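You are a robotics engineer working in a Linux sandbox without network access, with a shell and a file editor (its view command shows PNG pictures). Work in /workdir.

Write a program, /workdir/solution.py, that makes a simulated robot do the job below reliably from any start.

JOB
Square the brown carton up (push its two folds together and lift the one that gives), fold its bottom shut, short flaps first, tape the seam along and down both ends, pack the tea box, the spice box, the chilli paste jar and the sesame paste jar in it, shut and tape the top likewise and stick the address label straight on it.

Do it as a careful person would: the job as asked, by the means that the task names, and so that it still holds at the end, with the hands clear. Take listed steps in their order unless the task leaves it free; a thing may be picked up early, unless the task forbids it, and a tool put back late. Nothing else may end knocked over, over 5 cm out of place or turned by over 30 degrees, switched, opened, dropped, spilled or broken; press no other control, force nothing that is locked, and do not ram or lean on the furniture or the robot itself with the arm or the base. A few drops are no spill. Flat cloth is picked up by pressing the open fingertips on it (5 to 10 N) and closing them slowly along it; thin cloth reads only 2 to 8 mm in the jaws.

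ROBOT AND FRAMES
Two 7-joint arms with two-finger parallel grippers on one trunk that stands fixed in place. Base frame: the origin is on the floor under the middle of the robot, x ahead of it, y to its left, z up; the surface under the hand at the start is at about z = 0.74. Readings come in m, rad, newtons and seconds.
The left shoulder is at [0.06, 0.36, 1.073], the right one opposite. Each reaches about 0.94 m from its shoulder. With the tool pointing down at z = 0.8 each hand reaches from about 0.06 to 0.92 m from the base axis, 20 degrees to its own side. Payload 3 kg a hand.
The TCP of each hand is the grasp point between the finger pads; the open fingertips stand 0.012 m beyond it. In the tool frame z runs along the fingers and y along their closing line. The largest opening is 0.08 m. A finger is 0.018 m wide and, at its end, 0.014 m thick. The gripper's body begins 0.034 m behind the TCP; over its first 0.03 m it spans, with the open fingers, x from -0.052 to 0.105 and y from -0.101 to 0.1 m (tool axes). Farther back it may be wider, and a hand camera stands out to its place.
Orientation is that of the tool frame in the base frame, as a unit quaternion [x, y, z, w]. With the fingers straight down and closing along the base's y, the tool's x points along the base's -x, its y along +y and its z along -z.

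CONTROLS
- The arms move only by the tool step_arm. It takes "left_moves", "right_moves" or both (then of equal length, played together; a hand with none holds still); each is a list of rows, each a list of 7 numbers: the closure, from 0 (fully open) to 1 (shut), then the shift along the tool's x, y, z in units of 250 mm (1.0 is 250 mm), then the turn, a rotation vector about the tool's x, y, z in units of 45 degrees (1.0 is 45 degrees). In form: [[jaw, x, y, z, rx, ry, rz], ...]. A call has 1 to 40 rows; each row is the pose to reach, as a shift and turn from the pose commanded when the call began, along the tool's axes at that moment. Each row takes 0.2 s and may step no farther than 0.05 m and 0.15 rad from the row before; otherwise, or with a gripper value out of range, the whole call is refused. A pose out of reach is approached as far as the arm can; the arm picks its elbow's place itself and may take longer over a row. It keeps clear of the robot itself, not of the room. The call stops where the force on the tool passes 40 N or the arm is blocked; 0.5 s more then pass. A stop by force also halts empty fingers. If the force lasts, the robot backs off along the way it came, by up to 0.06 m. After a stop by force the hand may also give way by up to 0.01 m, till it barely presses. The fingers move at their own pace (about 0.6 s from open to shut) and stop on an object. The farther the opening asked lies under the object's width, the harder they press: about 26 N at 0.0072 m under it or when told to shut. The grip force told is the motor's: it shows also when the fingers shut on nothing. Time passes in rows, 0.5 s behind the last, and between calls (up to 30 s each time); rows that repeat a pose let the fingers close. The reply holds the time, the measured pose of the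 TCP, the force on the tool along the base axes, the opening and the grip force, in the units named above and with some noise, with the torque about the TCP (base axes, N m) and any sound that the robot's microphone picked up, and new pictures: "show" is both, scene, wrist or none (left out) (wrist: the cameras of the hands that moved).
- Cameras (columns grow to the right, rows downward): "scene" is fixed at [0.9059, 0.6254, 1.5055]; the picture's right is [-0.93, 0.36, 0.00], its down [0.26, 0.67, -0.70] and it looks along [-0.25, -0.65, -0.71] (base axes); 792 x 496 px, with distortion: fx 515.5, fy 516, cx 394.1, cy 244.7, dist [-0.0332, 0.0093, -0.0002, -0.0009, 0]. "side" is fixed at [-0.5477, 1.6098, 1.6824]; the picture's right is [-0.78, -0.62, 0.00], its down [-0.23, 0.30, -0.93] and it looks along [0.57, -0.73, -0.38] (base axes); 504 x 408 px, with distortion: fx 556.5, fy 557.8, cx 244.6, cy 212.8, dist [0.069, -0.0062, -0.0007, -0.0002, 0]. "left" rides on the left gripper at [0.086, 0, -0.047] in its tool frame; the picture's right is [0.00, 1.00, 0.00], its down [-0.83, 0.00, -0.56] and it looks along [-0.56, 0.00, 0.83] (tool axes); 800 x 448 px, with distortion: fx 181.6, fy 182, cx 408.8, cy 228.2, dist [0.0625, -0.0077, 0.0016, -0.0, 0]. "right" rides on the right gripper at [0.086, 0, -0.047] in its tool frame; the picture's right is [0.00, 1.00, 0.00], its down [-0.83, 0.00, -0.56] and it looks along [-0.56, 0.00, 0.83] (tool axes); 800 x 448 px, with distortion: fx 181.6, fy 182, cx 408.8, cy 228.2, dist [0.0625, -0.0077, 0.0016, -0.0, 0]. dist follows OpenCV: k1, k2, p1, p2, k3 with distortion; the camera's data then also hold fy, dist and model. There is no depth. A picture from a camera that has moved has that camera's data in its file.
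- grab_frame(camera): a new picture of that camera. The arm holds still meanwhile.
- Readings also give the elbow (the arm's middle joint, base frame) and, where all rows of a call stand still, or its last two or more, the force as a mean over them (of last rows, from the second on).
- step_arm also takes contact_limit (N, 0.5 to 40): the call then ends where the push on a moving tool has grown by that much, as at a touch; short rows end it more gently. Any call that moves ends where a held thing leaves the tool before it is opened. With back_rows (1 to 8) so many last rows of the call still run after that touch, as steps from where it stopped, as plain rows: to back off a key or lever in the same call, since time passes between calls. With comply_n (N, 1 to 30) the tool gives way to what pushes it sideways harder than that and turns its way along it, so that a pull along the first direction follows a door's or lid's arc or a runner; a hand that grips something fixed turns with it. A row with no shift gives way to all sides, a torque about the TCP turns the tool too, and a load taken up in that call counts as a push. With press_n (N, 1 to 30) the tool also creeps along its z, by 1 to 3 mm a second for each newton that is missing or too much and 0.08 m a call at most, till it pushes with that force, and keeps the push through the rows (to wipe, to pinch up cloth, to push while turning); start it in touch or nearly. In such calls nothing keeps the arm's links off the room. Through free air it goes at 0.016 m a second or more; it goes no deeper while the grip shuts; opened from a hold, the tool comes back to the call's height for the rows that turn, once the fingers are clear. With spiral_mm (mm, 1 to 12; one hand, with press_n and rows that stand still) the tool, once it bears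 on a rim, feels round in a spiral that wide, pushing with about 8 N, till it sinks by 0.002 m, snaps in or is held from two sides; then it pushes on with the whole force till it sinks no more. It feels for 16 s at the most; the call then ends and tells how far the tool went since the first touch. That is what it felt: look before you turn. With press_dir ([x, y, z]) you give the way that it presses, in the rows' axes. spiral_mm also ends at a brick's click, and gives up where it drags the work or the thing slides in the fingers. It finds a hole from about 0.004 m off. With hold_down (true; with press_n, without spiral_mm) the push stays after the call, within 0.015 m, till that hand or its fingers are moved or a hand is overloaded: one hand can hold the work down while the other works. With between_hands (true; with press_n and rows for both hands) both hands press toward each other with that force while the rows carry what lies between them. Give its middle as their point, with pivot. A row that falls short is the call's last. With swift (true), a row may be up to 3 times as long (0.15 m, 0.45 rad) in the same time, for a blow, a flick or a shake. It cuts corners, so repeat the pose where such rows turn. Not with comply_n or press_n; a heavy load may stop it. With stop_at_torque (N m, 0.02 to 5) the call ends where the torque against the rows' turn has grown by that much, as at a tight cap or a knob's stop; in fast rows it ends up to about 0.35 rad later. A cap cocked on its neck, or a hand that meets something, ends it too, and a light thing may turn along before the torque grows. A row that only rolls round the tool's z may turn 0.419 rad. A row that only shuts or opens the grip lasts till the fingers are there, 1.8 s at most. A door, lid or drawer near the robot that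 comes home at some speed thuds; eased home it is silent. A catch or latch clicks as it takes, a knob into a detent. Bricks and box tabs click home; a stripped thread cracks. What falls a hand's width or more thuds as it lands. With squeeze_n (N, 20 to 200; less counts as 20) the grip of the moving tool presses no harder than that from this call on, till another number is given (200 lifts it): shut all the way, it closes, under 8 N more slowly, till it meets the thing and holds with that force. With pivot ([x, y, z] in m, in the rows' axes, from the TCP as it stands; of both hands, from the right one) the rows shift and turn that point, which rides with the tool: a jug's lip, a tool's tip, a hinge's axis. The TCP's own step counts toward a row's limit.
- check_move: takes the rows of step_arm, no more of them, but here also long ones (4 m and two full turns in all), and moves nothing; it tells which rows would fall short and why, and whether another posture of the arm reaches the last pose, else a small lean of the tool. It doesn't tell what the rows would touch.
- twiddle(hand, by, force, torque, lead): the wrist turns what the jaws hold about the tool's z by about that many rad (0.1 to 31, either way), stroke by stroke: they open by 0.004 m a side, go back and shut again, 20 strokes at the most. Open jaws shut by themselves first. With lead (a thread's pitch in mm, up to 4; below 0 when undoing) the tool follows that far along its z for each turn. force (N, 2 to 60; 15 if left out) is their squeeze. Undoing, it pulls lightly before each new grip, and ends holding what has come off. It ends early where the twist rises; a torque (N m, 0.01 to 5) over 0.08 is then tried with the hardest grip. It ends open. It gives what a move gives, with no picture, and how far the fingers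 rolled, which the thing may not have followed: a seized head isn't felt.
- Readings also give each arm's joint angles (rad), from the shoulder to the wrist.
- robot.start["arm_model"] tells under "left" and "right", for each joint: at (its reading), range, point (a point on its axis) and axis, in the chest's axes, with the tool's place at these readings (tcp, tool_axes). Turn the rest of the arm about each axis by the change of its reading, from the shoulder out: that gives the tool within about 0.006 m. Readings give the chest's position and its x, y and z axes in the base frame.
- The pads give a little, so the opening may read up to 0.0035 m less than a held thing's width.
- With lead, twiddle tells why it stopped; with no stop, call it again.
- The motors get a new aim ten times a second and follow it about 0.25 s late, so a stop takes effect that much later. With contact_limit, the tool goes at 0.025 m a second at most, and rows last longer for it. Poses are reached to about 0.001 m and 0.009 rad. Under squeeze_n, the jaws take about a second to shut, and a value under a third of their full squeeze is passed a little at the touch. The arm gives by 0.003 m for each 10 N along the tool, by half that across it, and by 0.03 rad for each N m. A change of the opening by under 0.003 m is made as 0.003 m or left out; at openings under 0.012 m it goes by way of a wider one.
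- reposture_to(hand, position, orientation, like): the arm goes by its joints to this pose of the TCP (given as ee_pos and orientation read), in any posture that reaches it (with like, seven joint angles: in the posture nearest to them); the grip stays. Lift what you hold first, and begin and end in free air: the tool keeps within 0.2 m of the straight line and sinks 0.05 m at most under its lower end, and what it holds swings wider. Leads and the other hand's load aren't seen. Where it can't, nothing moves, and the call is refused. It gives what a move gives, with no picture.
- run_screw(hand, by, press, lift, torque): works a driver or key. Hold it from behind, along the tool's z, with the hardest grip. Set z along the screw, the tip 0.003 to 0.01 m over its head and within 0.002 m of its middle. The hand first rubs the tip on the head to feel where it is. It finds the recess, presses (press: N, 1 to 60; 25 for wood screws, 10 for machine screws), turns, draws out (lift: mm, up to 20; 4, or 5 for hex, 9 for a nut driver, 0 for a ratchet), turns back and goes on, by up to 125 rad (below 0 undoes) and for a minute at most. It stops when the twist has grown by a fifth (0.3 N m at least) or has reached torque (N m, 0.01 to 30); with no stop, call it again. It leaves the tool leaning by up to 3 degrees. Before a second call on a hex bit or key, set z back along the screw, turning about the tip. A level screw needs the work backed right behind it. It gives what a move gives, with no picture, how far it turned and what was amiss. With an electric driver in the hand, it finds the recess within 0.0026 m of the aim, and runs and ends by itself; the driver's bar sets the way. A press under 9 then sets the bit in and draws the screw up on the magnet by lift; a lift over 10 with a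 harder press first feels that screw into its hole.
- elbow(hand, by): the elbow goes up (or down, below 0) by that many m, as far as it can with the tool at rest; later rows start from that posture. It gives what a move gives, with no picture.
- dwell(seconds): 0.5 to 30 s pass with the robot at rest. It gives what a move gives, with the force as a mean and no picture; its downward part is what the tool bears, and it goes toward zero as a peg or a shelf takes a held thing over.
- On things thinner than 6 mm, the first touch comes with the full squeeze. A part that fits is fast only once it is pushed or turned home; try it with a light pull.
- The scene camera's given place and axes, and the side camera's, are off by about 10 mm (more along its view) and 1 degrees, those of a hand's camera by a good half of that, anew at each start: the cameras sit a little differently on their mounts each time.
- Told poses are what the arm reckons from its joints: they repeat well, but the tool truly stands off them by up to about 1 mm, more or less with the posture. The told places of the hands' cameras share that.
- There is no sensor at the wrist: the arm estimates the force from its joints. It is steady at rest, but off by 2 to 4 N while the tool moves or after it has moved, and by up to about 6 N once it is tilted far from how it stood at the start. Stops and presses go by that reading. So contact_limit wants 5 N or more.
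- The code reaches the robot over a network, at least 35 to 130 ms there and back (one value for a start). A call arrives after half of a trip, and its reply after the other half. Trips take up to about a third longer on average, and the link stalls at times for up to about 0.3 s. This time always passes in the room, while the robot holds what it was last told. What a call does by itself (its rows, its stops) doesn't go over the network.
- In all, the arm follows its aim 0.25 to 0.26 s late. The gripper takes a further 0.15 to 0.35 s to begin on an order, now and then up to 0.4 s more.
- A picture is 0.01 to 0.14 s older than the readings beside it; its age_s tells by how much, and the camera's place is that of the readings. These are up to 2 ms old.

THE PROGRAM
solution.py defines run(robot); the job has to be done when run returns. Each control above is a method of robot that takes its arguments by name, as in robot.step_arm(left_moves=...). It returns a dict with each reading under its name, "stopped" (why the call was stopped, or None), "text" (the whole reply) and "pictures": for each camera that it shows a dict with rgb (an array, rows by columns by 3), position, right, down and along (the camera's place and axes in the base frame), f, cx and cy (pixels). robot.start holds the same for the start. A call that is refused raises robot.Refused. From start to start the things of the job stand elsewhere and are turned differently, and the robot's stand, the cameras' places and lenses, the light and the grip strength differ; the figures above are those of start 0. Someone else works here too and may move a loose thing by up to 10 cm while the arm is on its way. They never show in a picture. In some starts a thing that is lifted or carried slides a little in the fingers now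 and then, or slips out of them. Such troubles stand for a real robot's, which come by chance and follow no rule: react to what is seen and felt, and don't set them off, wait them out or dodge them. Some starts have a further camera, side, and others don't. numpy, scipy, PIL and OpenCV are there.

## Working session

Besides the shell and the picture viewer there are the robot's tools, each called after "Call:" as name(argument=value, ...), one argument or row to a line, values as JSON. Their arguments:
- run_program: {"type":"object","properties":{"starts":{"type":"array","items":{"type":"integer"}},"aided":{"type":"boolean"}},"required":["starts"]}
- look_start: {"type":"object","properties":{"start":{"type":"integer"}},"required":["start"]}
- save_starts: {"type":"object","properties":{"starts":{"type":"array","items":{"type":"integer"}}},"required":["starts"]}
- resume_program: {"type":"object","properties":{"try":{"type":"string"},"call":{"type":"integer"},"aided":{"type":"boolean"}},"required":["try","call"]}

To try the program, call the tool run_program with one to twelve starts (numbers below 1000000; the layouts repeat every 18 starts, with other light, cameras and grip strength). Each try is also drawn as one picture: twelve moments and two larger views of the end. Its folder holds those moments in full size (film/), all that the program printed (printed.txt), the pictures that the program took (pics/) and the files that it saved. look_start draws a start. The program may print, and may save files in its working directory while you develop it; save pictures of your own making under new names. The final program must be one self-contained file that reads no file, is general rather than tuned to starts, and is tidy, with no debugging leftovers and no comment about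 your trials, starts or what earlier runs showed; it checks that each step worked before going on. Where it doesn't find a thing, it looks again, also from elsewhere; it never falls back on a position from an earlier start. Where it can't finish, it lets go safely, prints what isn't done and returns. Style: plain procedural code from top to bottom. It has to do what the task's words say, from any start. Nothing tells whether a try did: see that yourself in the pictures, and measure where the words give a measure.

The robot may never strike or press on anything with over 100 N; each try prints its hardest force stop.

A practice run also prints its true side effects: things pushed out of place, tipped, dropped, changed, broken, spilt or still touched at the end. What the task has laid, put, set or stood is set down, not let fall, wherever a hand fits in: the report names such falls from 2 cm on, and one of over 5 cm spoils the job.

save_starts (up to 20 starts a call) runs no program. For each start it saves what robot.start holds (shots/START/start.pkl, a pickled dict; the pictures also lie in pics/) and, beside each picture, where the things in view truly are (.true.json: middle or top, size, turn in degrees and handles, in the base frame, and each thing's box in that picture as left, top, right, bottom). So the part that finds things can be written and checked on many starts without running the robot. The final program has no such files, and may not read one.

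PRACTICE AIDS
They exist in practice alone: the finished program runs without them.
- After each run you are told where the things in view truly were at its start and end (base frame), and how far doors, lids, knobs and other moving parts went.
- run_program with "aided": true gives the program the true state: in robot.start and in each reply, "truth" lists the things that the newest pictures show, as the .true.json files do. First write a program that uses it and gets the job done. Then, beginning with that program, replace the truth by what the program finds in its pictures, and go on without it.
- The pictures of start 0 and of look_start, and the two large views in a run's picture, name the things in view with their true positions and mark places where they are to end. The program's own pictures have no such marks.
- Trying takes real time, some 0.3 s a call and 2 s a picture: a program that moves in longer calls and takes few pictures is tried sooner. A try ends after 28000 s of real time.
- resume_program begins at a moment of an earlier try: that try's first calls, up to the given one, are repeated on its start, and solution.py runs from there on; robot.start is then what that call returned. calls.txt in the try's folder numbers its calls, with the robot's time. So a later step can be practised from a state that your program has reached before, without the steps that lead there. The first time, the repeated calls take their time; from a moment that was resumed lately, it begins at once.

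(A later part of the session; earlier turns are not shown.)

View /workdir/pics/m1.jpg

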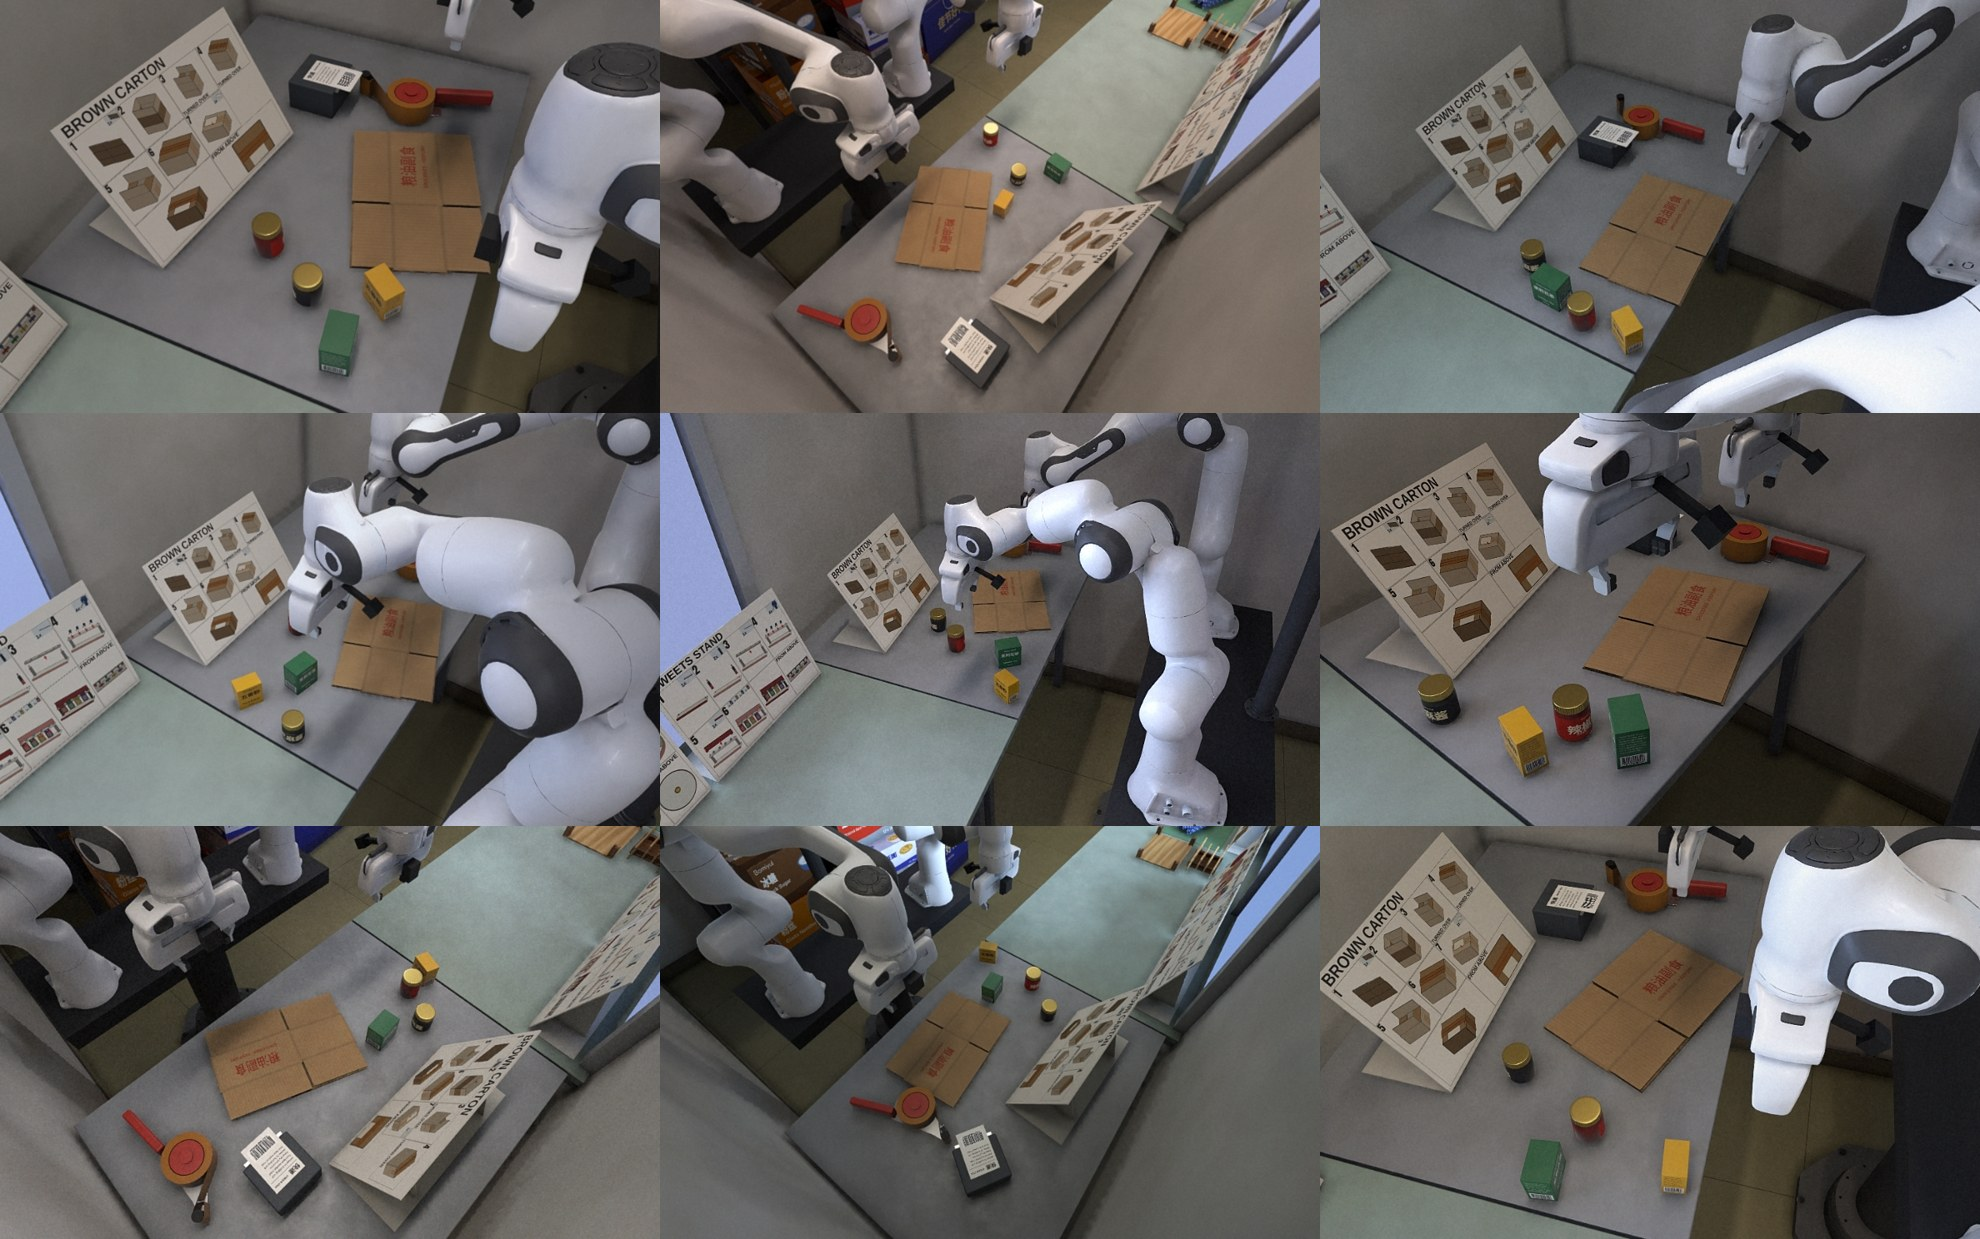

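```bash
cd /workdir && cat > truth.py <<'E'
import json,glob,pickle
def truth(s):
    d={}
    for f in glob.glob(f'shots/{s}/pics/*.true.json'):
        for t in json.load(open(f))['things']:
            d[t['name']]=t
    return d
E
python3 -c "
from truth import *
for n in ['red tape gun','label feeder']:
  for s in range(18):
    t=truth(s).get(n)
    if t: t.pop('box');t.pop('name')
    print(s,t)
for s in (3,):
  for n,t in sorted(truth(s).items()):
    if 'carton' in n: t.pop('box',0); print(t)
for s in range(18):
  print(s,sorted(n[13:] for n in truth(s) if 'right' in n or 'back top' in n))
"
python3 -c "
from PIL import Image
im=Image.open('shots/9/pics/000_scene.png')
im.crop((50,20,370,330)).resize((1280,1240),Image.LANCZOS).save('pics/a.png')
im.crop((330,40,620,170)).resize((1450,650),Image.LANCZOS).save('pics/b.png')
"
```

```text
0 None
1 {'centre': [0.59, -0.48, 0.769], 'size': [0.307, 0.125, 0.058], 'yaw': 15.0, 'tilt': 0, 'foot_top_z': [0.74, 0.798], 'handles': [[0.504, -0.52, 0.769]]}
2 {'centre': [0.691, -0.414, 0.769], 'size': [0.307, 0.125, 0.058], 'yaw': 21.0, 'tilt': 0, 'foot_top_z': [0.74, 0.798], 'handles': [[0.61, -0.464, 0.769]]}
3 {'centre': [0.579, -0.548, 0.769], 'size': [0.307, 0.125, 0.058], 'yaw': 5.0, 'tilt': 0, 'foot_top_z': [0.74, 0.798], 'handles': [[0.487, -0.573, 0.769]]}
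4 None
5 None
6 {'centre': [0.612, -0.458, 0.769], 'size': [0.307, 0.125, 0.058], 'yaw': 3.0, 'tilt': 0, 'foot_top_z': [0.74, 0.798], 'handles': [[0.52, -0.481, 0.769]]}
7 {'centre': [0.616, -0.419, 0.769], 'size': [0.307, 0.125, 0.058], 'yaw': 7.0, 'tilt': 0, 'foot_top_z': [0.74, 0.798], 'handles': [[0.526, -0.449, 0.769]]}
8 {'centre': [0.678, -0.526, 0.769], 'size': [0.307, 0.125, 0.058], 'yaw': -5.0, 'tilt': 0, 'foot_top_z': [0.74, 0.798], 'handles': [[0.583, -0.534, 0.769]]}
9 {'centre': [0.709, -0.31, 0.769], 'size': [0.307, 0.125, 0.058], 'yaw': 17.0, 'tilt': 0, 'foot_top_z': [0.74, 0.798], 'handles': [[0.625, -0.355, 0.769]]}
10 {'centre': [0.603, -0.403, 0.769], 'size': [0.307, 0.125, 0.058], 'yaw': 22.0, 'tilt': 0, 'foot_top_z': [0.74, 0.798], 'handles': [[0.523, -0.453, 0.769]]}
11 None
12 {'centre': [0.552, -0.502, 0.769], 'size': [0.307, 0.125, 0.058], 'yaw': 18.0, 'tilt': 0, 'foot_top_z': [0.74, 0.798], 'handles': [[0.468, -0.547, 0.769]]}
13 {'centre': [0.731, -0.587, 0.769], 'size': [0.307, 0.125, 0.058], 'yaw': 5.0, 'tilt': 0, 'foot_top_z': [0.74, 0.798], 'handles': [[0.639, -0.613, 0.769]]}
14 {'centre': [0.697, -0.439, 0.769], 'size': [0.307, 0.125, 0.058], 'yaw': 5.0, 'tilt': 0, 'foot_top_z': [0.74, 0.798], 'handles': [[0.605, -0.464, 0.769]]}
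15 None
16 {'centre': [0.633, -0.437, 0.769], 'size': [0.307, 0.125, 0.058], 'yaw': 22.0, 'tilt': 0, 'foot_top_z': [0.74, 0.798], 'handles': [[0.553, -0.489, 0.769]]}
17 None
0 None
1 {'centre': [0.88, -0.379, 0.777], 'size': [0.12, 0.118, 0.075], 'yaw': -80.0, 'tilt': 0, 'foot_top_z': [0.74, 0.815]}
2 None
3 {'centre': [0.776, -0.41, 0.777], 'size': [0.12, 0.118, 0.075], 'yaw': -90.0, 'tilt': 0, 'foot_top_z': [0.74, 0.815]}
4 None
5 {'centre': [0.826, -0.36, 0.777], 'size': [0.12, 0.118, 0.075], 'yaw': -90.0, 'tilt': 0, 'foot_top_z': [0.74, 0.815]}
6 {'centre': [0.797, -0.307, 0.777], 'size': [0.12, 0.118, 0.075], 'yaw': -88.0, 'tilt': 0, 'foot_top_z': [0.74, 0.815]}
7 {'centre': [0.74, -0.245, 0.777], 'size': [0.12, 0.118, 0.075], 'yaw': -102.0, 'tilt': 0, 'foot_top_z': [0.74, 0.815]}
8 None
9 {'centre': [0.942, -0.255, 0.777], 'size': [0.12, 0.118, 0.075], 'yaw': -91.0, 'tilt': 0, 'foot_top_z': [0.74, 0.815]}
10 None
11 None
12 {'centre': [0.825, -0.433, 0.777], 'size': [0.12, 0.118, 0.075], 'yaw': -84.0, 'tilt': 0, 'foot_top_z': [0.74, 0.815]}
13 None
14 None
15 None
16 None
17 None
{'name': 'brown carton', 'centre': [0.545, -0.105, 0.742], 'size': [0.21, 0.101, 0.004], 'yaw': -90.0, 'tilt': 0, 'foot_top_z': [0.74, 0.743]}
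{'name': 'brown carton back bottom flap', 'centre': [0.456, -0.255, 0.751], 'handles': [[0.427, -0.289, 0.751]], 'moves': 'turns', 'axis': [0.0, -1.0, 0.0], 'pivot': [0.494, -0.255, 0.751], 'now': 0.0, 'shut_open': [90.0, 0.0]}
{'name': 'brown carton back top flap', 'centre': [0.634, -0.255, 0.751], 'handles': [[0.664, -0.255, 0.751]], 'moves': 'turns', 'axis': [0.0, 1.0, 0.0], 'pivot': [0.596, -0.255, 0.751], 'now': 0.0, 'shut_open': [90.0, 0.0]}
{'name': 'brown carton back wall', 'centre': [0.545, -0.255, 0.751], 'moves': 'turns', 'axis': [-1.0, 0.0, 0.0], 'pivot': [0.545, -0.36, 0.749], 'now': 178.0, 'shut_open': [90.0, 0.0]}
{'name': 'brown carton front bottom flap', 'centre': [0.456, -0.105, 0.742], 'handles': [[0.426, -0.071, 0.742]], 'moves': 'turns', 'axis': [0.0, 1.0, 0.0], 'pivot': [0.494, -0.105, 0.742], 'now': 0.0, 'shut_open': [90.0, 0.0]}
{'name': 'brown carton front top flap', 'centre': [0.634, -0.105, 0.742], 'handles': [[0.664, -0.105, 0.742]], 'moves': 'turns', 'axis': [0.0, -1.0, 0.0], 'pivot': [0.596, -0.105, 0.742], 'now': 0.0, 'shut_open': [90.0, 0.0]}
{'name': 'brown carton inside', 'top': [0.5, -0.105, 0.818], 'size': [0.198, 0.138], 'yaw': -90.0}
{'name': 'brown carton left bottom flap', 'centre': [0.46, -0.075, 0.748], 'handles': [[0.43, -0.099, 0.749]], 'moves': 'turns', 'axis': [0.0, -1.0, 0.03], 'pivot': [0.498, -0.075, 0.748], 'now': 0.0, 'shut_open': [90.0, 0.0]}
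{'name': 'brown carton left wall', 'centre': [0.545, -0.075, 0.748], 'moves': 'turns', 'axis': [-1.0, 0.0, 0.0], 'pivot': [0.545, -0.15, 0.749], 'now': 2.0, 'shut_open': [90.0, 0.0]}
0 []
1 ['back top flap', 'right bottom flap', 'right top flap', 'right wall']
2 ['back top flap', 'right bottom flap']
3 ['back top flap']
4 ['back top flap']
5 ['back top flap']
6 ['back top flap', 'right bottom flap', 'right top flap', 'right wall']
7 ['back top flap', 'right top flap']
8 ['back top flap']
9 ['back top flap']
10 ['back top flap']
11 ['back top flap', 'right bottom flap']
12 ['back top flap']
13 ['back top flap']
14 ['back top flap']
15 ['back top flap', 'right bottom flap']
16 ['back top flap']
17 ['back top flap', 'right bottom flap']
```

View /workdir/pics/a.png

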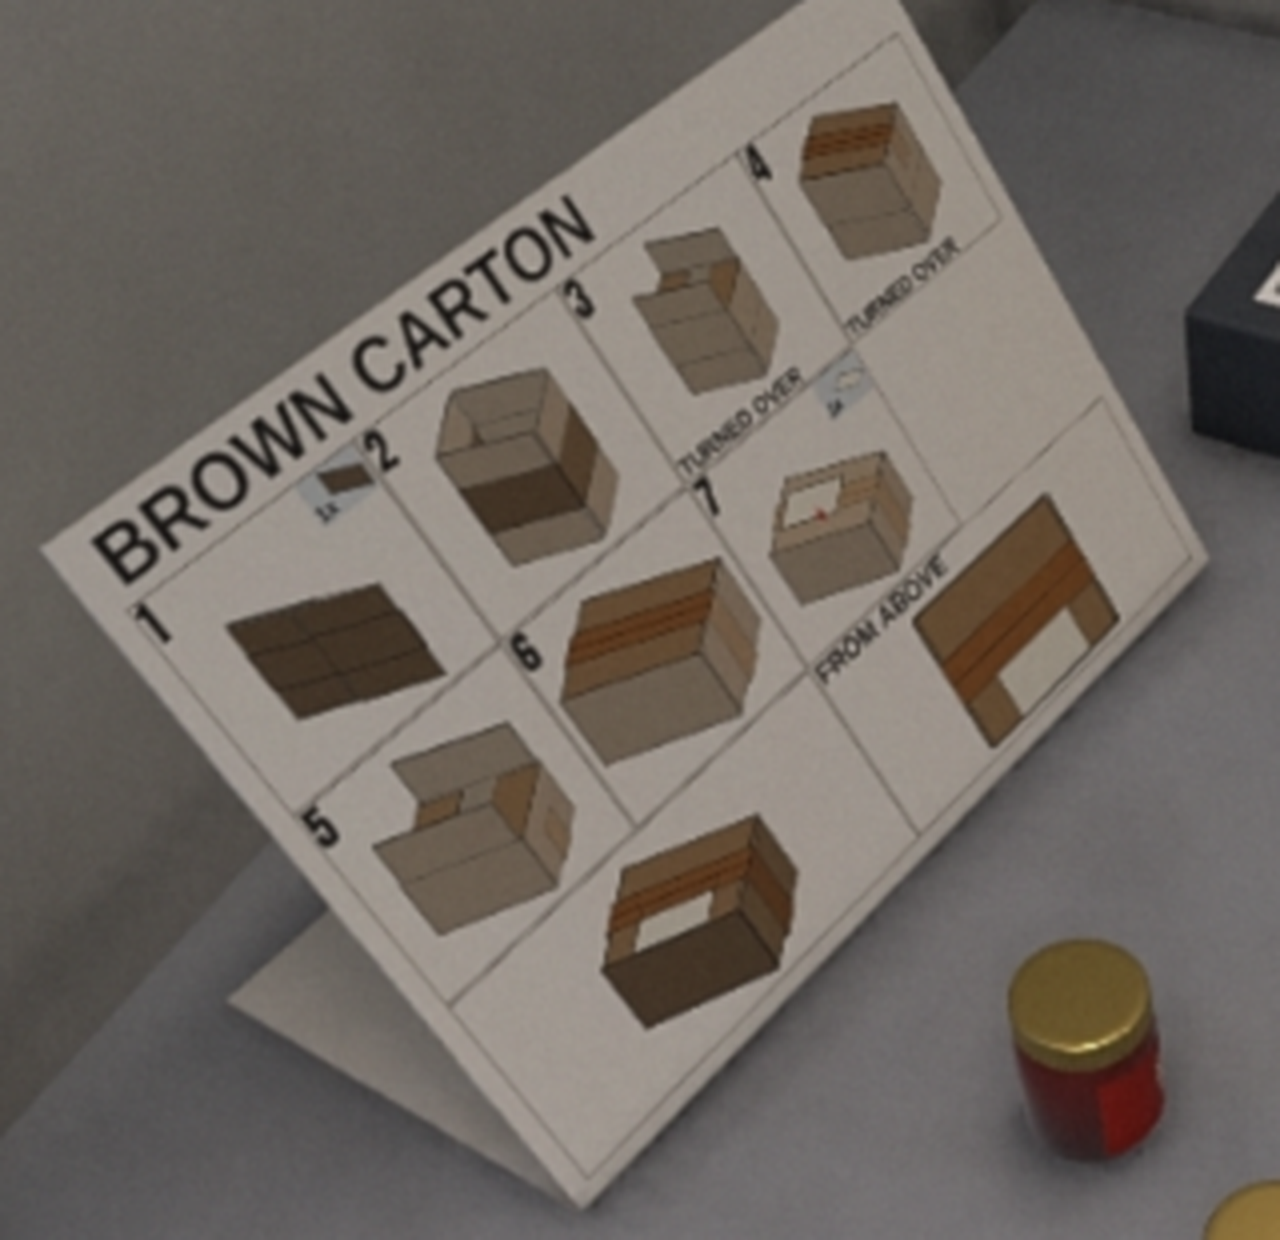

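View /workdir/pics/b.png

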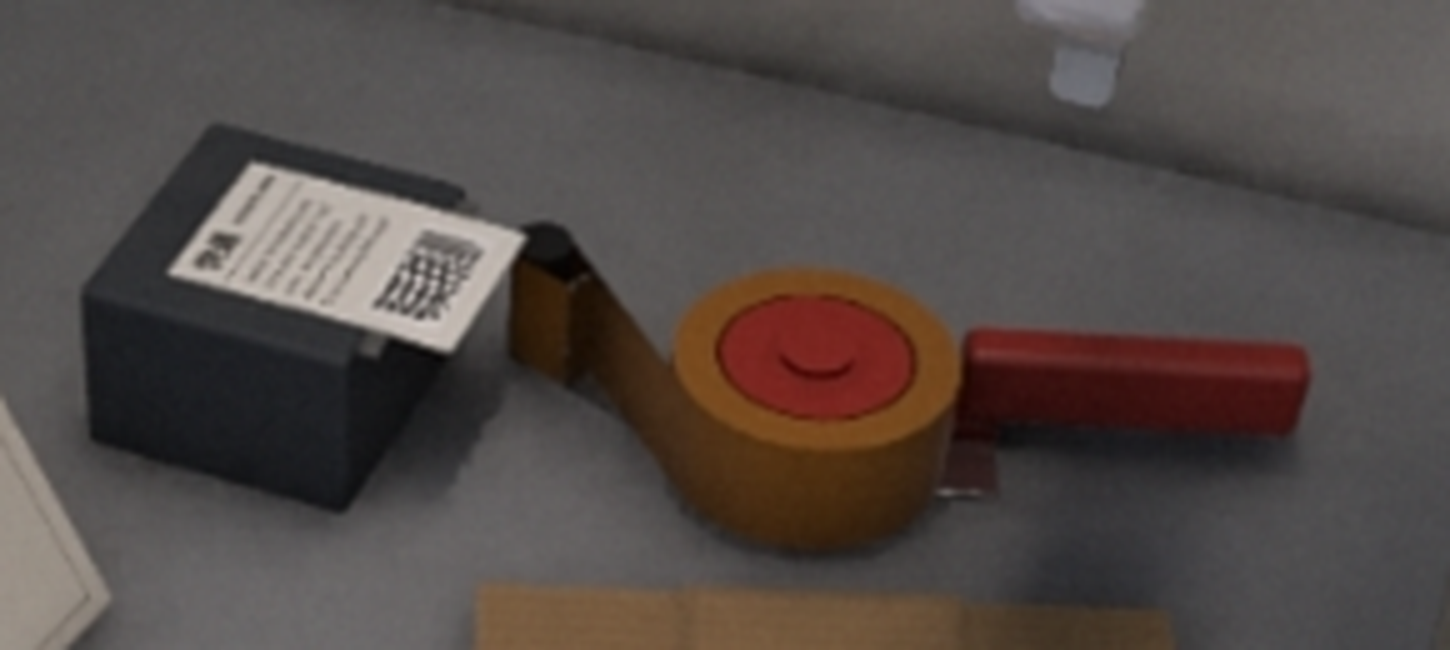

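```bash
mkdir -p /workdir/dev && cd /workdir && cat > dev/lib0.py <<'E'
import numpy as np, cv2, pickle
from scipy.spatial.transform import Rotation as Rot, Slerp
np.set_printoptions(precision=4, suppress=True, linewidth=200)
TABLE = 0.74
S = {}
def V(*a): return np.array(a, float)
def unit(v):
    v = np.asarray(v, float); return v / np.linalg.norm(v)
def rot(axis, deg): return Rot.from_rotvec(unit(axis) * np.radians(deg)).as_matrix()
X, Y, Z = np.eye(3)
DOWN = np.diag([-1., 1., -1.])
def down(yaw=0): return rot(Z, yaw) @ DOWN
def frame(z, x):
    z = unit(z); x = unit(x - z * (x @ z)); return np.column_stack([x, np.cross(z, x), z])
def measured(h):
    r = S['last']
    return V(*r[h + '_ee_pos']), Rot.from_quat(r[h + '_orientation']).as_matrix()
def begin(robot, jaws=None):
    S['robot'] = robot; S['last'] = robot.start
    S['cmd'] = {h: measured(h) for h in ('left', 'right')}
    S['jaw'] = {h: (1.0 if robot.start[h + '_finger_force'] > 3 else float(np.clip(1 - robot.start[h + '_width'] / 0.08, 0, 1))) for h in ('left', 'right')}
    if jaws: S['jaw'].update(jaws)
def force(h): return V(*S['last'][h + '_wrist_force'])
def go(left=None, right=None, v=0.2, w=0.7, show=None, hold=0, quiet=False, **kw):
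    """left/right: list of (pos, R, jaw) waypoints, None entries keep the value"""
    paths = {h: p for h, p in (('left', left), ('right', right)) if p is not None}
    for h in paths:
        if isinstance(paths[h], tuple): paths[h] = [paths[h]]
    n = max(len(p) for p in paths.values())
    cur = {h: (*S['cmd'][h], S['jaw'][h]) for h in paths}
    rows = {h: [] for h in paths}
    for i in range(n):
        nxt = {}
        k = 1
        for h, p in paths.items():
            t = tuple(p[min(i, len(p) - 1)]) + (None,) * 3
            nxt[h] = tuple(cur[h][j] if t[j] is None else t[j] for j in range(3))
            d = np.linalg.norm(nxt[h][0] - cur[h][0]); a = Rot.from_matrix(cur[h][1].T @ nxt[h][1]).magnitude()
            k = max(k, int(np.ceil(d / min(0.049, v * 0.2) - 1e-6)), int(np.ceil(a / min(0.145, w * 0.2) - 1e-6)))
        for h in paths:
            rv = Rot.from_matrix(cur[h][1].T @ nxt[h][1]).as_rotvec()
            for j in range(1, k + 1):
                rows[h].append((cur[h][0] + (nxt[h][0] - cur[h][0]) * j / k, cur[h][1] @ Rot.from_rotvec(rv * j / k).as_matrix(), nxt[h][2]))
        cur = nxt
    for h in rows: rows[h] += [rows[h][-1]] * hold
    total = len(next(iter(rows.values())))
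    i = 0
    while i < total:
        m = min(40, total - i)
        for h in rows:
            for j in range(m):
                if Rot.from_matrix(S['cmd'][h][1].T @ rows[h][i + j][1]).magnitude() > 2.2: m = j; break
        args = {}
        for h in rows:
            p0, R0 = S['cmd'][h]
            args[h + '_moves'] = [[float(j), *map(float, R0.T @ (p - p0) / 0.25), *map(float, Rot.from_matrix(R0.T @ R).as_rotvec() / (np.pi / 4))] for p, R, j in rows[h][i:i + m]]
        i += m
        if show and i >= total: args['show'] = show
        r = S['robot'].step_arm(**args, **kw)
        S['last'] = r; S['n'] = S.get('n', 0) + 1
        for h in rows:
            S['cmd'][h] = rows[h][i - 1][:2]; S['jaw'][h] = rows[h][i - 1][2]
        if not quiet:
            print(f"[{S['n']}] t={r['t']:.1f}", *(f"{h[0]}: p={measured(h)[0]} e={(measured(h)[0]-S['cmd'][h][0])*1000} a={np.degrees(Rot.from_matrix(measured(h)[1].T@S['cmd'][h][1]).magnitude()):.1f} F={force(h)} w={r[h+'_width']}" for h in rows), r['stopped'] or '', r.get('sound', ''))
        if r['stopped'] or 'press_n' in kw or 'comply_n' in kw:
            for h in rows: S['cmd'][h] = measured(h)
        if r['stopped']: break
    return r
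def tr(r, *keys):
    T = r.get('truth')
    if isinstance(T, dict): T = T.get('things', T)
    for t in T or []:
        if not keys or any(k in t['name'] for k in keys):
            if 'now' in t: print('   ', t['name'][13:], t['now'], end=';')
            else: print('   ', {k: v for k, v in t.items() if k not in ('box',)})
    print()
E
cat > dev/e1.py <<'E'
def run(robot):
    begin(robot)
    print([a for a in dir(robot) if not a.startswith('_')])
    r = go(right=(V(0.68,-0.53,0.90), down(0), 0), left=(V(0.45,0.45,1.1),down(0),0), show='both')
    print(r['text']); print(r.keys())
    r = go(right=(V(0.76,-0.53,0.86), down(0), 0), show='wrist')
    r = go(right=(V(0.66,-0.58,0.84), down(-90), 0), show='wrist')
    r = go(right=(V(0.60,-0.53,0.86), down(0), 0), show='wrist')
    r = go(right=(V(0.68,-0.52,0.85), down(90), 0), show='wrist')
    r = go(right=(V(0.72,-0.41,0.86), down(0), 0), show='wrist')
    r = go(right=(V(0.72,-0.2,1.0), rot(Y,-35)@down(0), 0), show='both')
    tr(r)
E
cat > mk.sh <<'E'
#!/bin/bash
cd /workdir; cat "$@" > solution.py; python3 -m py_compile solution.py
E
chmod +x mk.sh; ./mk.sh dev/lib0.py dev/e1.py
```

```text
(no output)
```

Call:
run_program(
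  starts=[3],
  aided=true,
)

```text
start 3: the program ran to its end; ended at 19 s after 7 calls; force stops 0; side effects: none; picture: runs/002_start3/film.png
truly, at the start (base frame, m): brown carton middle [0.545, -0.105, 0.742], turned -90.0 degrees; tea box middle [0.393, 0.08, 0.777], turned 87.0 degrees; brown carton inside top [0.5, -0.105, 0.818], turned -90.0 degrees; spice box middle [0.721, 0.023, 0.775], turned -137.0 degrees; chilli paste jar middle [0.488, 0.046, 0.777], turned -17.0 degrees; sesame paste jar middle [0.704, 0.187, 0.773], turned 86.0 degrees; address label middle [0.75, -0.41, 0.815], turned -90.0 degrees; brown carton back bottom flap middle [0.456, -0.255, 0.751], turned to 0.0 degrees (shut 90.0, open 0.0); brown carton back wall middle [0.545, -0.255, 0.751], turned to 178.0 degrees (shut 90.0, open 0.0); brown carton back top flap middle [0.634, -0.255, 0.751], turned to 0.0 degrees (shut 90.0, open 0.0); red tape gun middle [0.579, -0.548, 0.769], turned 5.0 degrees; brown carton front bottom flap middle [0.456, -0.105, 0.742], turned to 0.0 degrees (shut 90.0, open 0.0); brown carton left bottom flap middle [0.46, -0.075, 0.748], turned to 0.0 degrees (shut 90.0, open 0.0); brown carton left wall middle [0.545, -0.075, 0.748], turned to 2.0 degrees (shut 90.0, open 0.0); label feeder middle [0.776, -0.41, 0.777], turned -90.0 degrees; brown carton front top flap middle [0.634, -0.105, 0.742], turned to 0.0 degrees (shut 90.0, open 0.0)
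truly, at the end (base frame, m): brown carton middle [0.545, -0.105, 0.742], turned -90.0 degrees; tea box middle [0.393, 0.08, 0.777], turned 87.0 degrees; brown carton inside top [0.5, -0.105, 0.818], turned -90.0 degrees; spice box middle [0.721, 0.023, 0.775], turned -137.0 degrees; chilli paste jar middle [0.488, 0.046, 0.777], turned -17.0 degrees; sesame paste jar middle [0.704, 0.187, 0.773], turned 86.0 degrees; address label middle [0.75, -0.41, 0.815], turned -90.0 degrees; brown carton back top flap middle [0.634, -0.255, 0.751], turned to 0.0 degrees (shut 90.0, open 0.0); carton leaflet middle [0.924, -0.115, 0.873], turned -90.0 degrees; brown carton front top flap middle [0.634, -0.105, 0.742], turned to 0.0 degrees (shut 90.0, open 0.0); brown carton left top flap middle [0.63, -0.075, 0.748], turned to 0.0 degrees (shut 90.0, open 0.0); brown carton back wall middle [0.545, -0.255, 0.751], turned to 178.0 degrees (shut 90.0, open 0.0); label feeder middle [0.776, -0.41, 0.777], turned -90.0 degrees; brown carton left wall middle [0.545, -0.075, 0.748], turned to 2.0 degrees (shut 90.0, open 0.0); brown carton back bottom flap middle [0.456, -0.255, 0.751], turned to 0.0 degrees (shut 90.0, open 0.0); brown carton front bottom flap middle [0.456, -0.105, 0.742], turned to 0.0 degrees (shut 90.0, open 0.0)
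truly, parts that move: brown carton back bottom flap turns from 90 (shut) to 0 (open) degrees: 0 at the start, 0 to 0 on the way, 0 at the end; brown carton back wall turns from 90 (shut) to 0 (open) degrees: 178 at the start, 178 to 178 on the way, 178 at the end; brown carton back top flap turns from 90 (shut) to 0 (open) degrees: 0 at the start, 0 to 0 on the way, 0 at the end; brown carton front bottom flap turns from 90 (shut) to 0 (open) degrees: 0 at the start, 0 to 0 on the way, 0 at the end; brown carton left bottom flap turns from 90 (shut) to 0 (open) degrees: 0 at the start, 0 to 0 on the way, 0 at the end; brown carton left wall turns from 90 (shut) to 0 (open) degrees: 2 at the start, 2 to 2 on the way, 2 at the end; brown carton front top flap turns from 90 (shut) to 0 (open) degrees: 0 at the start, 0 to 0 on the way, 0 at the end; brown carton right top flap turns from 90 (shut) to 0 (open) degrees: -0 at the start, -0 to -0 on the way, -0 at the end
.0, 0.0, 1.0]]
dict_keys(['stopped', 'text', 't', 'left_ee_pos', 'left_orientation', 'left_wrist_force', 'left_torque', 'left_width', 'left_finger_force', 'left_joint angles', 'left_elbow', 'right_ee_pos', 'right_orientation', 'right_wrist_force', 'right_torque', 'right_width', 'right_finger_force', 'right_joint angles', 'right_elbow', "left joints allow a turn about the tool's z of", "right joints allow a turn about the tool's z of", 'chest position', 'chest axes', 'truth', 'pictures'])
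[2] t=4.6 r: p=[ 0.76   -0.5301  0.8602] e=[ 0.  -0.1  0.2] a=0.3 F=[-0.3  0.7  0.3] w=0.0799  
[3] t=8.3 r: p=[ 0.6593 -0.5798  0.8395] e=[-0.7  0.2 -0.5] a=0.1 F=[0.9 0.  0.6] w=0.0799  
[4] t=11.4 r: p=[ 0.5995 -0.5304  0.8596] e=[-0.5 -0.4 -0.4] a=0.3 F=[ 0.2 -0.1  1.5] w=0.0799  
[5] t=14.4 r: p=[ 0.6801 -0.5202  0.8504] e=[ 0.1 -0.2  0.4] a=0.3 F=[-0.9  0.7  0.4] w=0.0799  
[6] t=17.4 r: p=[ 0.72   -0.4098  0.8598] e=[ 0.   0.2 -0.2] a=0.3 F=[-1.1  0.3  1. ] w=0.0799  
[7] t=19.4 r: p=[ 0.7197 -0.2009  1.0001] e=[-0.3 -0.9  0.1] a=0.1 F=[-0.2  0.3 -0.8] w=0.0799  
    {'name': 'brown carton', 'centre': [0.545, -0.105, 0.742], 'size': [0.21, 0.101, 0.004], 'yaw': -90.0, 'tilt': 0, 'foot_top_z': [0.74, 0.743]}
    {'name': 'tea box', 'centre': [0.393, 0.08, 0.777], 'size': [0.07, 0.048, 0.075], 'yaw': 87.0, 'tilt': 0, 'foot_top_z': [0.74, 0.815]}
    {'name': 'brown carton inside', 'top': [0.5, -0.105, 0.818], 'size': [0.198, 0.138], 'yaw': -90.0}
    {'name': 'spice box', 'centre': [0.721, 0.023, 0.775], 'size': [0.062, 0.04, 0.07], 'yaw': -137.0, 'tilt': 0, 'foot_top_z': [0.74, 0.81]}
    {'name': 'chilli paste jar', 'centre': [0.488, 0.046, 0.777], 'size': [0.054, 0.054, 0.074], 'yaw': -17.0, 'tilt': 0, 'foot_top_z': [0.74, 0.814]}
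    {'name': 'sesame paste jar', 'centre': [0.704, 0.187, 0.773], 'size': [0.052, 0.052, 0.066], 'yaw': 86.0, 'tilt': 0, 'foot_top_z': [0.74, 0.806]}
    {'name': 'address label', 'centre': [0.75, -0.41, 0.815], 'size': [0.076, 0.114, 0.0], 'yaw': -90.0, 'tilt': 0, 'foot_top_z': [0.814, 0.816]}
    back top flap 0.0;    {'name': 'carton leaflet', 'centre': [0.924, -0.115, 0.873], 'size': [0.42, 0.193, 0.265], 'yaw': -90.0, 'tilt': 0, 'foot_top_z': [0.74, 1.005]}
    front top flap 0.0;    left top flap 0.0;    back wall 178.0;    {'name': 'label feeder', 'centre': [0.776, -0.41, 0.777], 'size': [0.12, 0.118, 0.075], 'yaw': -90.0, 'tilt': 0, 'foot_top_z': [0.74, 0.815]}
    left wall 2.0;    back bottom flap 0.0;    front bottom flap 0.0;
```

```bash
cd /workdir; ls -R runs/002_start3 | head -60; head -30 runs/002_start3/printed.txt; cat runs/002_start3/calls.txt | cut -c1-200; cat > mont.py <<'E'
import sys
from PIL import Image, ImageDraw
# usage: mont.py out cols scale [crop=l,t,r,b] files...
out,cols,sc=sys.argv[1],int(sys.argv[2]),float(sys.argv[3])
crop=None; ims=[]; gam=1
import numpy as np
for a in sys.argv[4:]:
    if a.startswith('crop='):
        crop=None if a=='crop=' else tuple(map(int,a[5:].split(','))); continue
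    if a.startswith('gam='): gam=float(a[4:]); continue
    im=Image.open(a).convert('RGB')
    if gam!=1: im=Image.fromarray((255*(np.array(im)/255.)**gam).astype('uint8'))
    if crop: im=im.crop(crop)
    im=im.resize((int(im.width*sc),int(im.height*sc)),Image.LANCZOS)
    ImageDraw.Draw(im).text((3,3),'/'.join(x for x in a.split('/')[-3:] if x not in('pics','film')).replace('.png',''),fill='yellow')
    ims.append(im)
w=max(i.width for i in ims);h=max(i.height for i in ims)
W=Image.new('RGB',(w*cols,h*((len(ims)+cols-1)//cols)))
for k,i in enumerate(ims): W.paste(i,(w*(k%cols),h*(k//cols)))
W.save('/workdir/pics/'+out,quality=88); print(W.size)
E
python3 mont.py a.jpg 2 1.2 gam=0.7 runs/002_start3/pics/00[1-6]_right.png
```

```text
runs/002_start3:
calls.txt
film
film.png
pics
printed.txt
solution.py

runs/002_start3/film:
00_0s.png
01_0s.png
02_3s.png
03_3s.png
04_8s.png
05_8s.png
06_14s.png
07_14s.png
08_19s.png
09_19s.png
10_19s.png
11_19s.png

runs/002_start3/pics:
000_left.json
000_left.png
000_right.json
000_right.png
000_scene.json
000_scene.png
000_side.json
000_side.png
001_left.json
001_left.png
001_right.json
001_right.png
001_scene.json
001_scene.png
002_right.json
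002_right.png
003_right.json
003_right.png
005_right.json
005_right.png
006_right.json
006_right.png
008_right.json
008_right.png
009_right.json
009_right.png
009_scene.json
009_scene.png
['Refused', 'start']
[1] t=3.2 l: p=[0.4507 0.4497 1.0998] e=[ 0.7 -0.3 -0.2] a=0.1 F=[-0.6 -0.5  0.5] w=0.0799 r: p=[ 0.6799 -0.5304  0.9006] e=[-0.1 -0.4  0.6] a=0.0 F=[-0.2  0.3  0.9] w=0.0799  
t: 3.2
left_ee_pos: [0.4507, 0.4497, 1.0998]
left_orientation: [-0.001, 1.0, 0.0, 0.0]
left_wrist_force: [-0.6, -0.5, 0.5]
left_torque: [0.26, -0.02, -0.04]
left_width: 0.0799
left_finger_force: 0.1
left_joint angles: [-0.033, -0.48, -0.173, 2.473, -0.087, 1.145, -0.15]
left_elbow: [-0.015, 0.372, 1.3909]
right_ee_pos: [0.6799, -0.5304, 0.9006]
right_orientation: [0.0, 1.0, 0.0, 0.0]
right_wrist_force: [-0.2, 0.3, 0.9]
right_torque: [0.07, -0.05, 0.07]
right_width: 0.0799
right_finger_force: 0.0
right_joint angles: [-0.199, 0.487, -0.075, 1.848, 0.049, 0.808, -0.298]
right_elbow: [0.2751, -0.4099, 1.3139]
left joints allow a turn about the tool's z of: [4.363, -3.316]
right joints allow a turn about the tool's z of: [2.793, -3.84]
chest position: [-0.0, -0.0, 1.0729]
chest axes: [[1.0, 0.0, 0.0], [0.0, 1.0, 0.0], [0.0, 0.0, 1.0]]
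dict_keys(['stopped', 'text', 't', 'left_ee_pos', 'left_orientation', 'left_wrist_force', 'left_torque', 'left_width', 'left_finger_force', 'left_joint angles', 'left_elbow', 'right_ee_pos', 'right_orientation', 'right_wrist_force', 'right_torque', 'right_width', 'right_finger_force', 'right_joint angles', 'right_elbow', "left joints allow a turn about the tool's z of", "right joints allow a turn about the tool's z of", 'chest position', 'chest axes', 'truth', 'pictures'])
[2] t=4.6 r: p=[ 0.76   -0.5301  0.8602] e=[ 0.  -0.1  0.2] a=0.3 F=[-0.3  0.7  0.3] w=0.0799  
[3] t=8.3 r: p=[ 0.6593 -0.5798  0.8395] e=[-0.7  0.2 -0.5] a=0.1 F=[0.9 0.  0.6] w=0.0799  
[4] t=11.4 r: p=[ 0.5995 -0.5304  0.8596] e=[-0.5 -0.4 -0.4] a=0.3 F=[ 0.2 -0.1  1.5] w=0.0799  
[5] t=14.4 r: p=[ 0.6801 -0.5202  0.8504] e=[ 0.1 -0.2  0.4] a=0.3 F=[-0.9  0.7  0.4] w=0.0799  
[6] t=17.4 r: p=[ 0.72   -0.4098  0.8598] e=[ 0.   0.2 -0.2] a=0.3 F=[-1.1  0.3  1. ] w=0.0799  
[7] t=19.4 r: p=[ 0.7197 -0.2009  1.0001] e=[-0.3 -0.9  0.1] a=0.1 F=[-0.2  0.3 -0.8] w=0.0799  
1 3.2 s step_arm
2 4.6 s step_arm
3 8.3 s step_arm
4 11.4 s step_arm
5 14.4 s step_arm
6 17.4 s step_arm
7 19.4 s step_arm
(1920, 1611)
```

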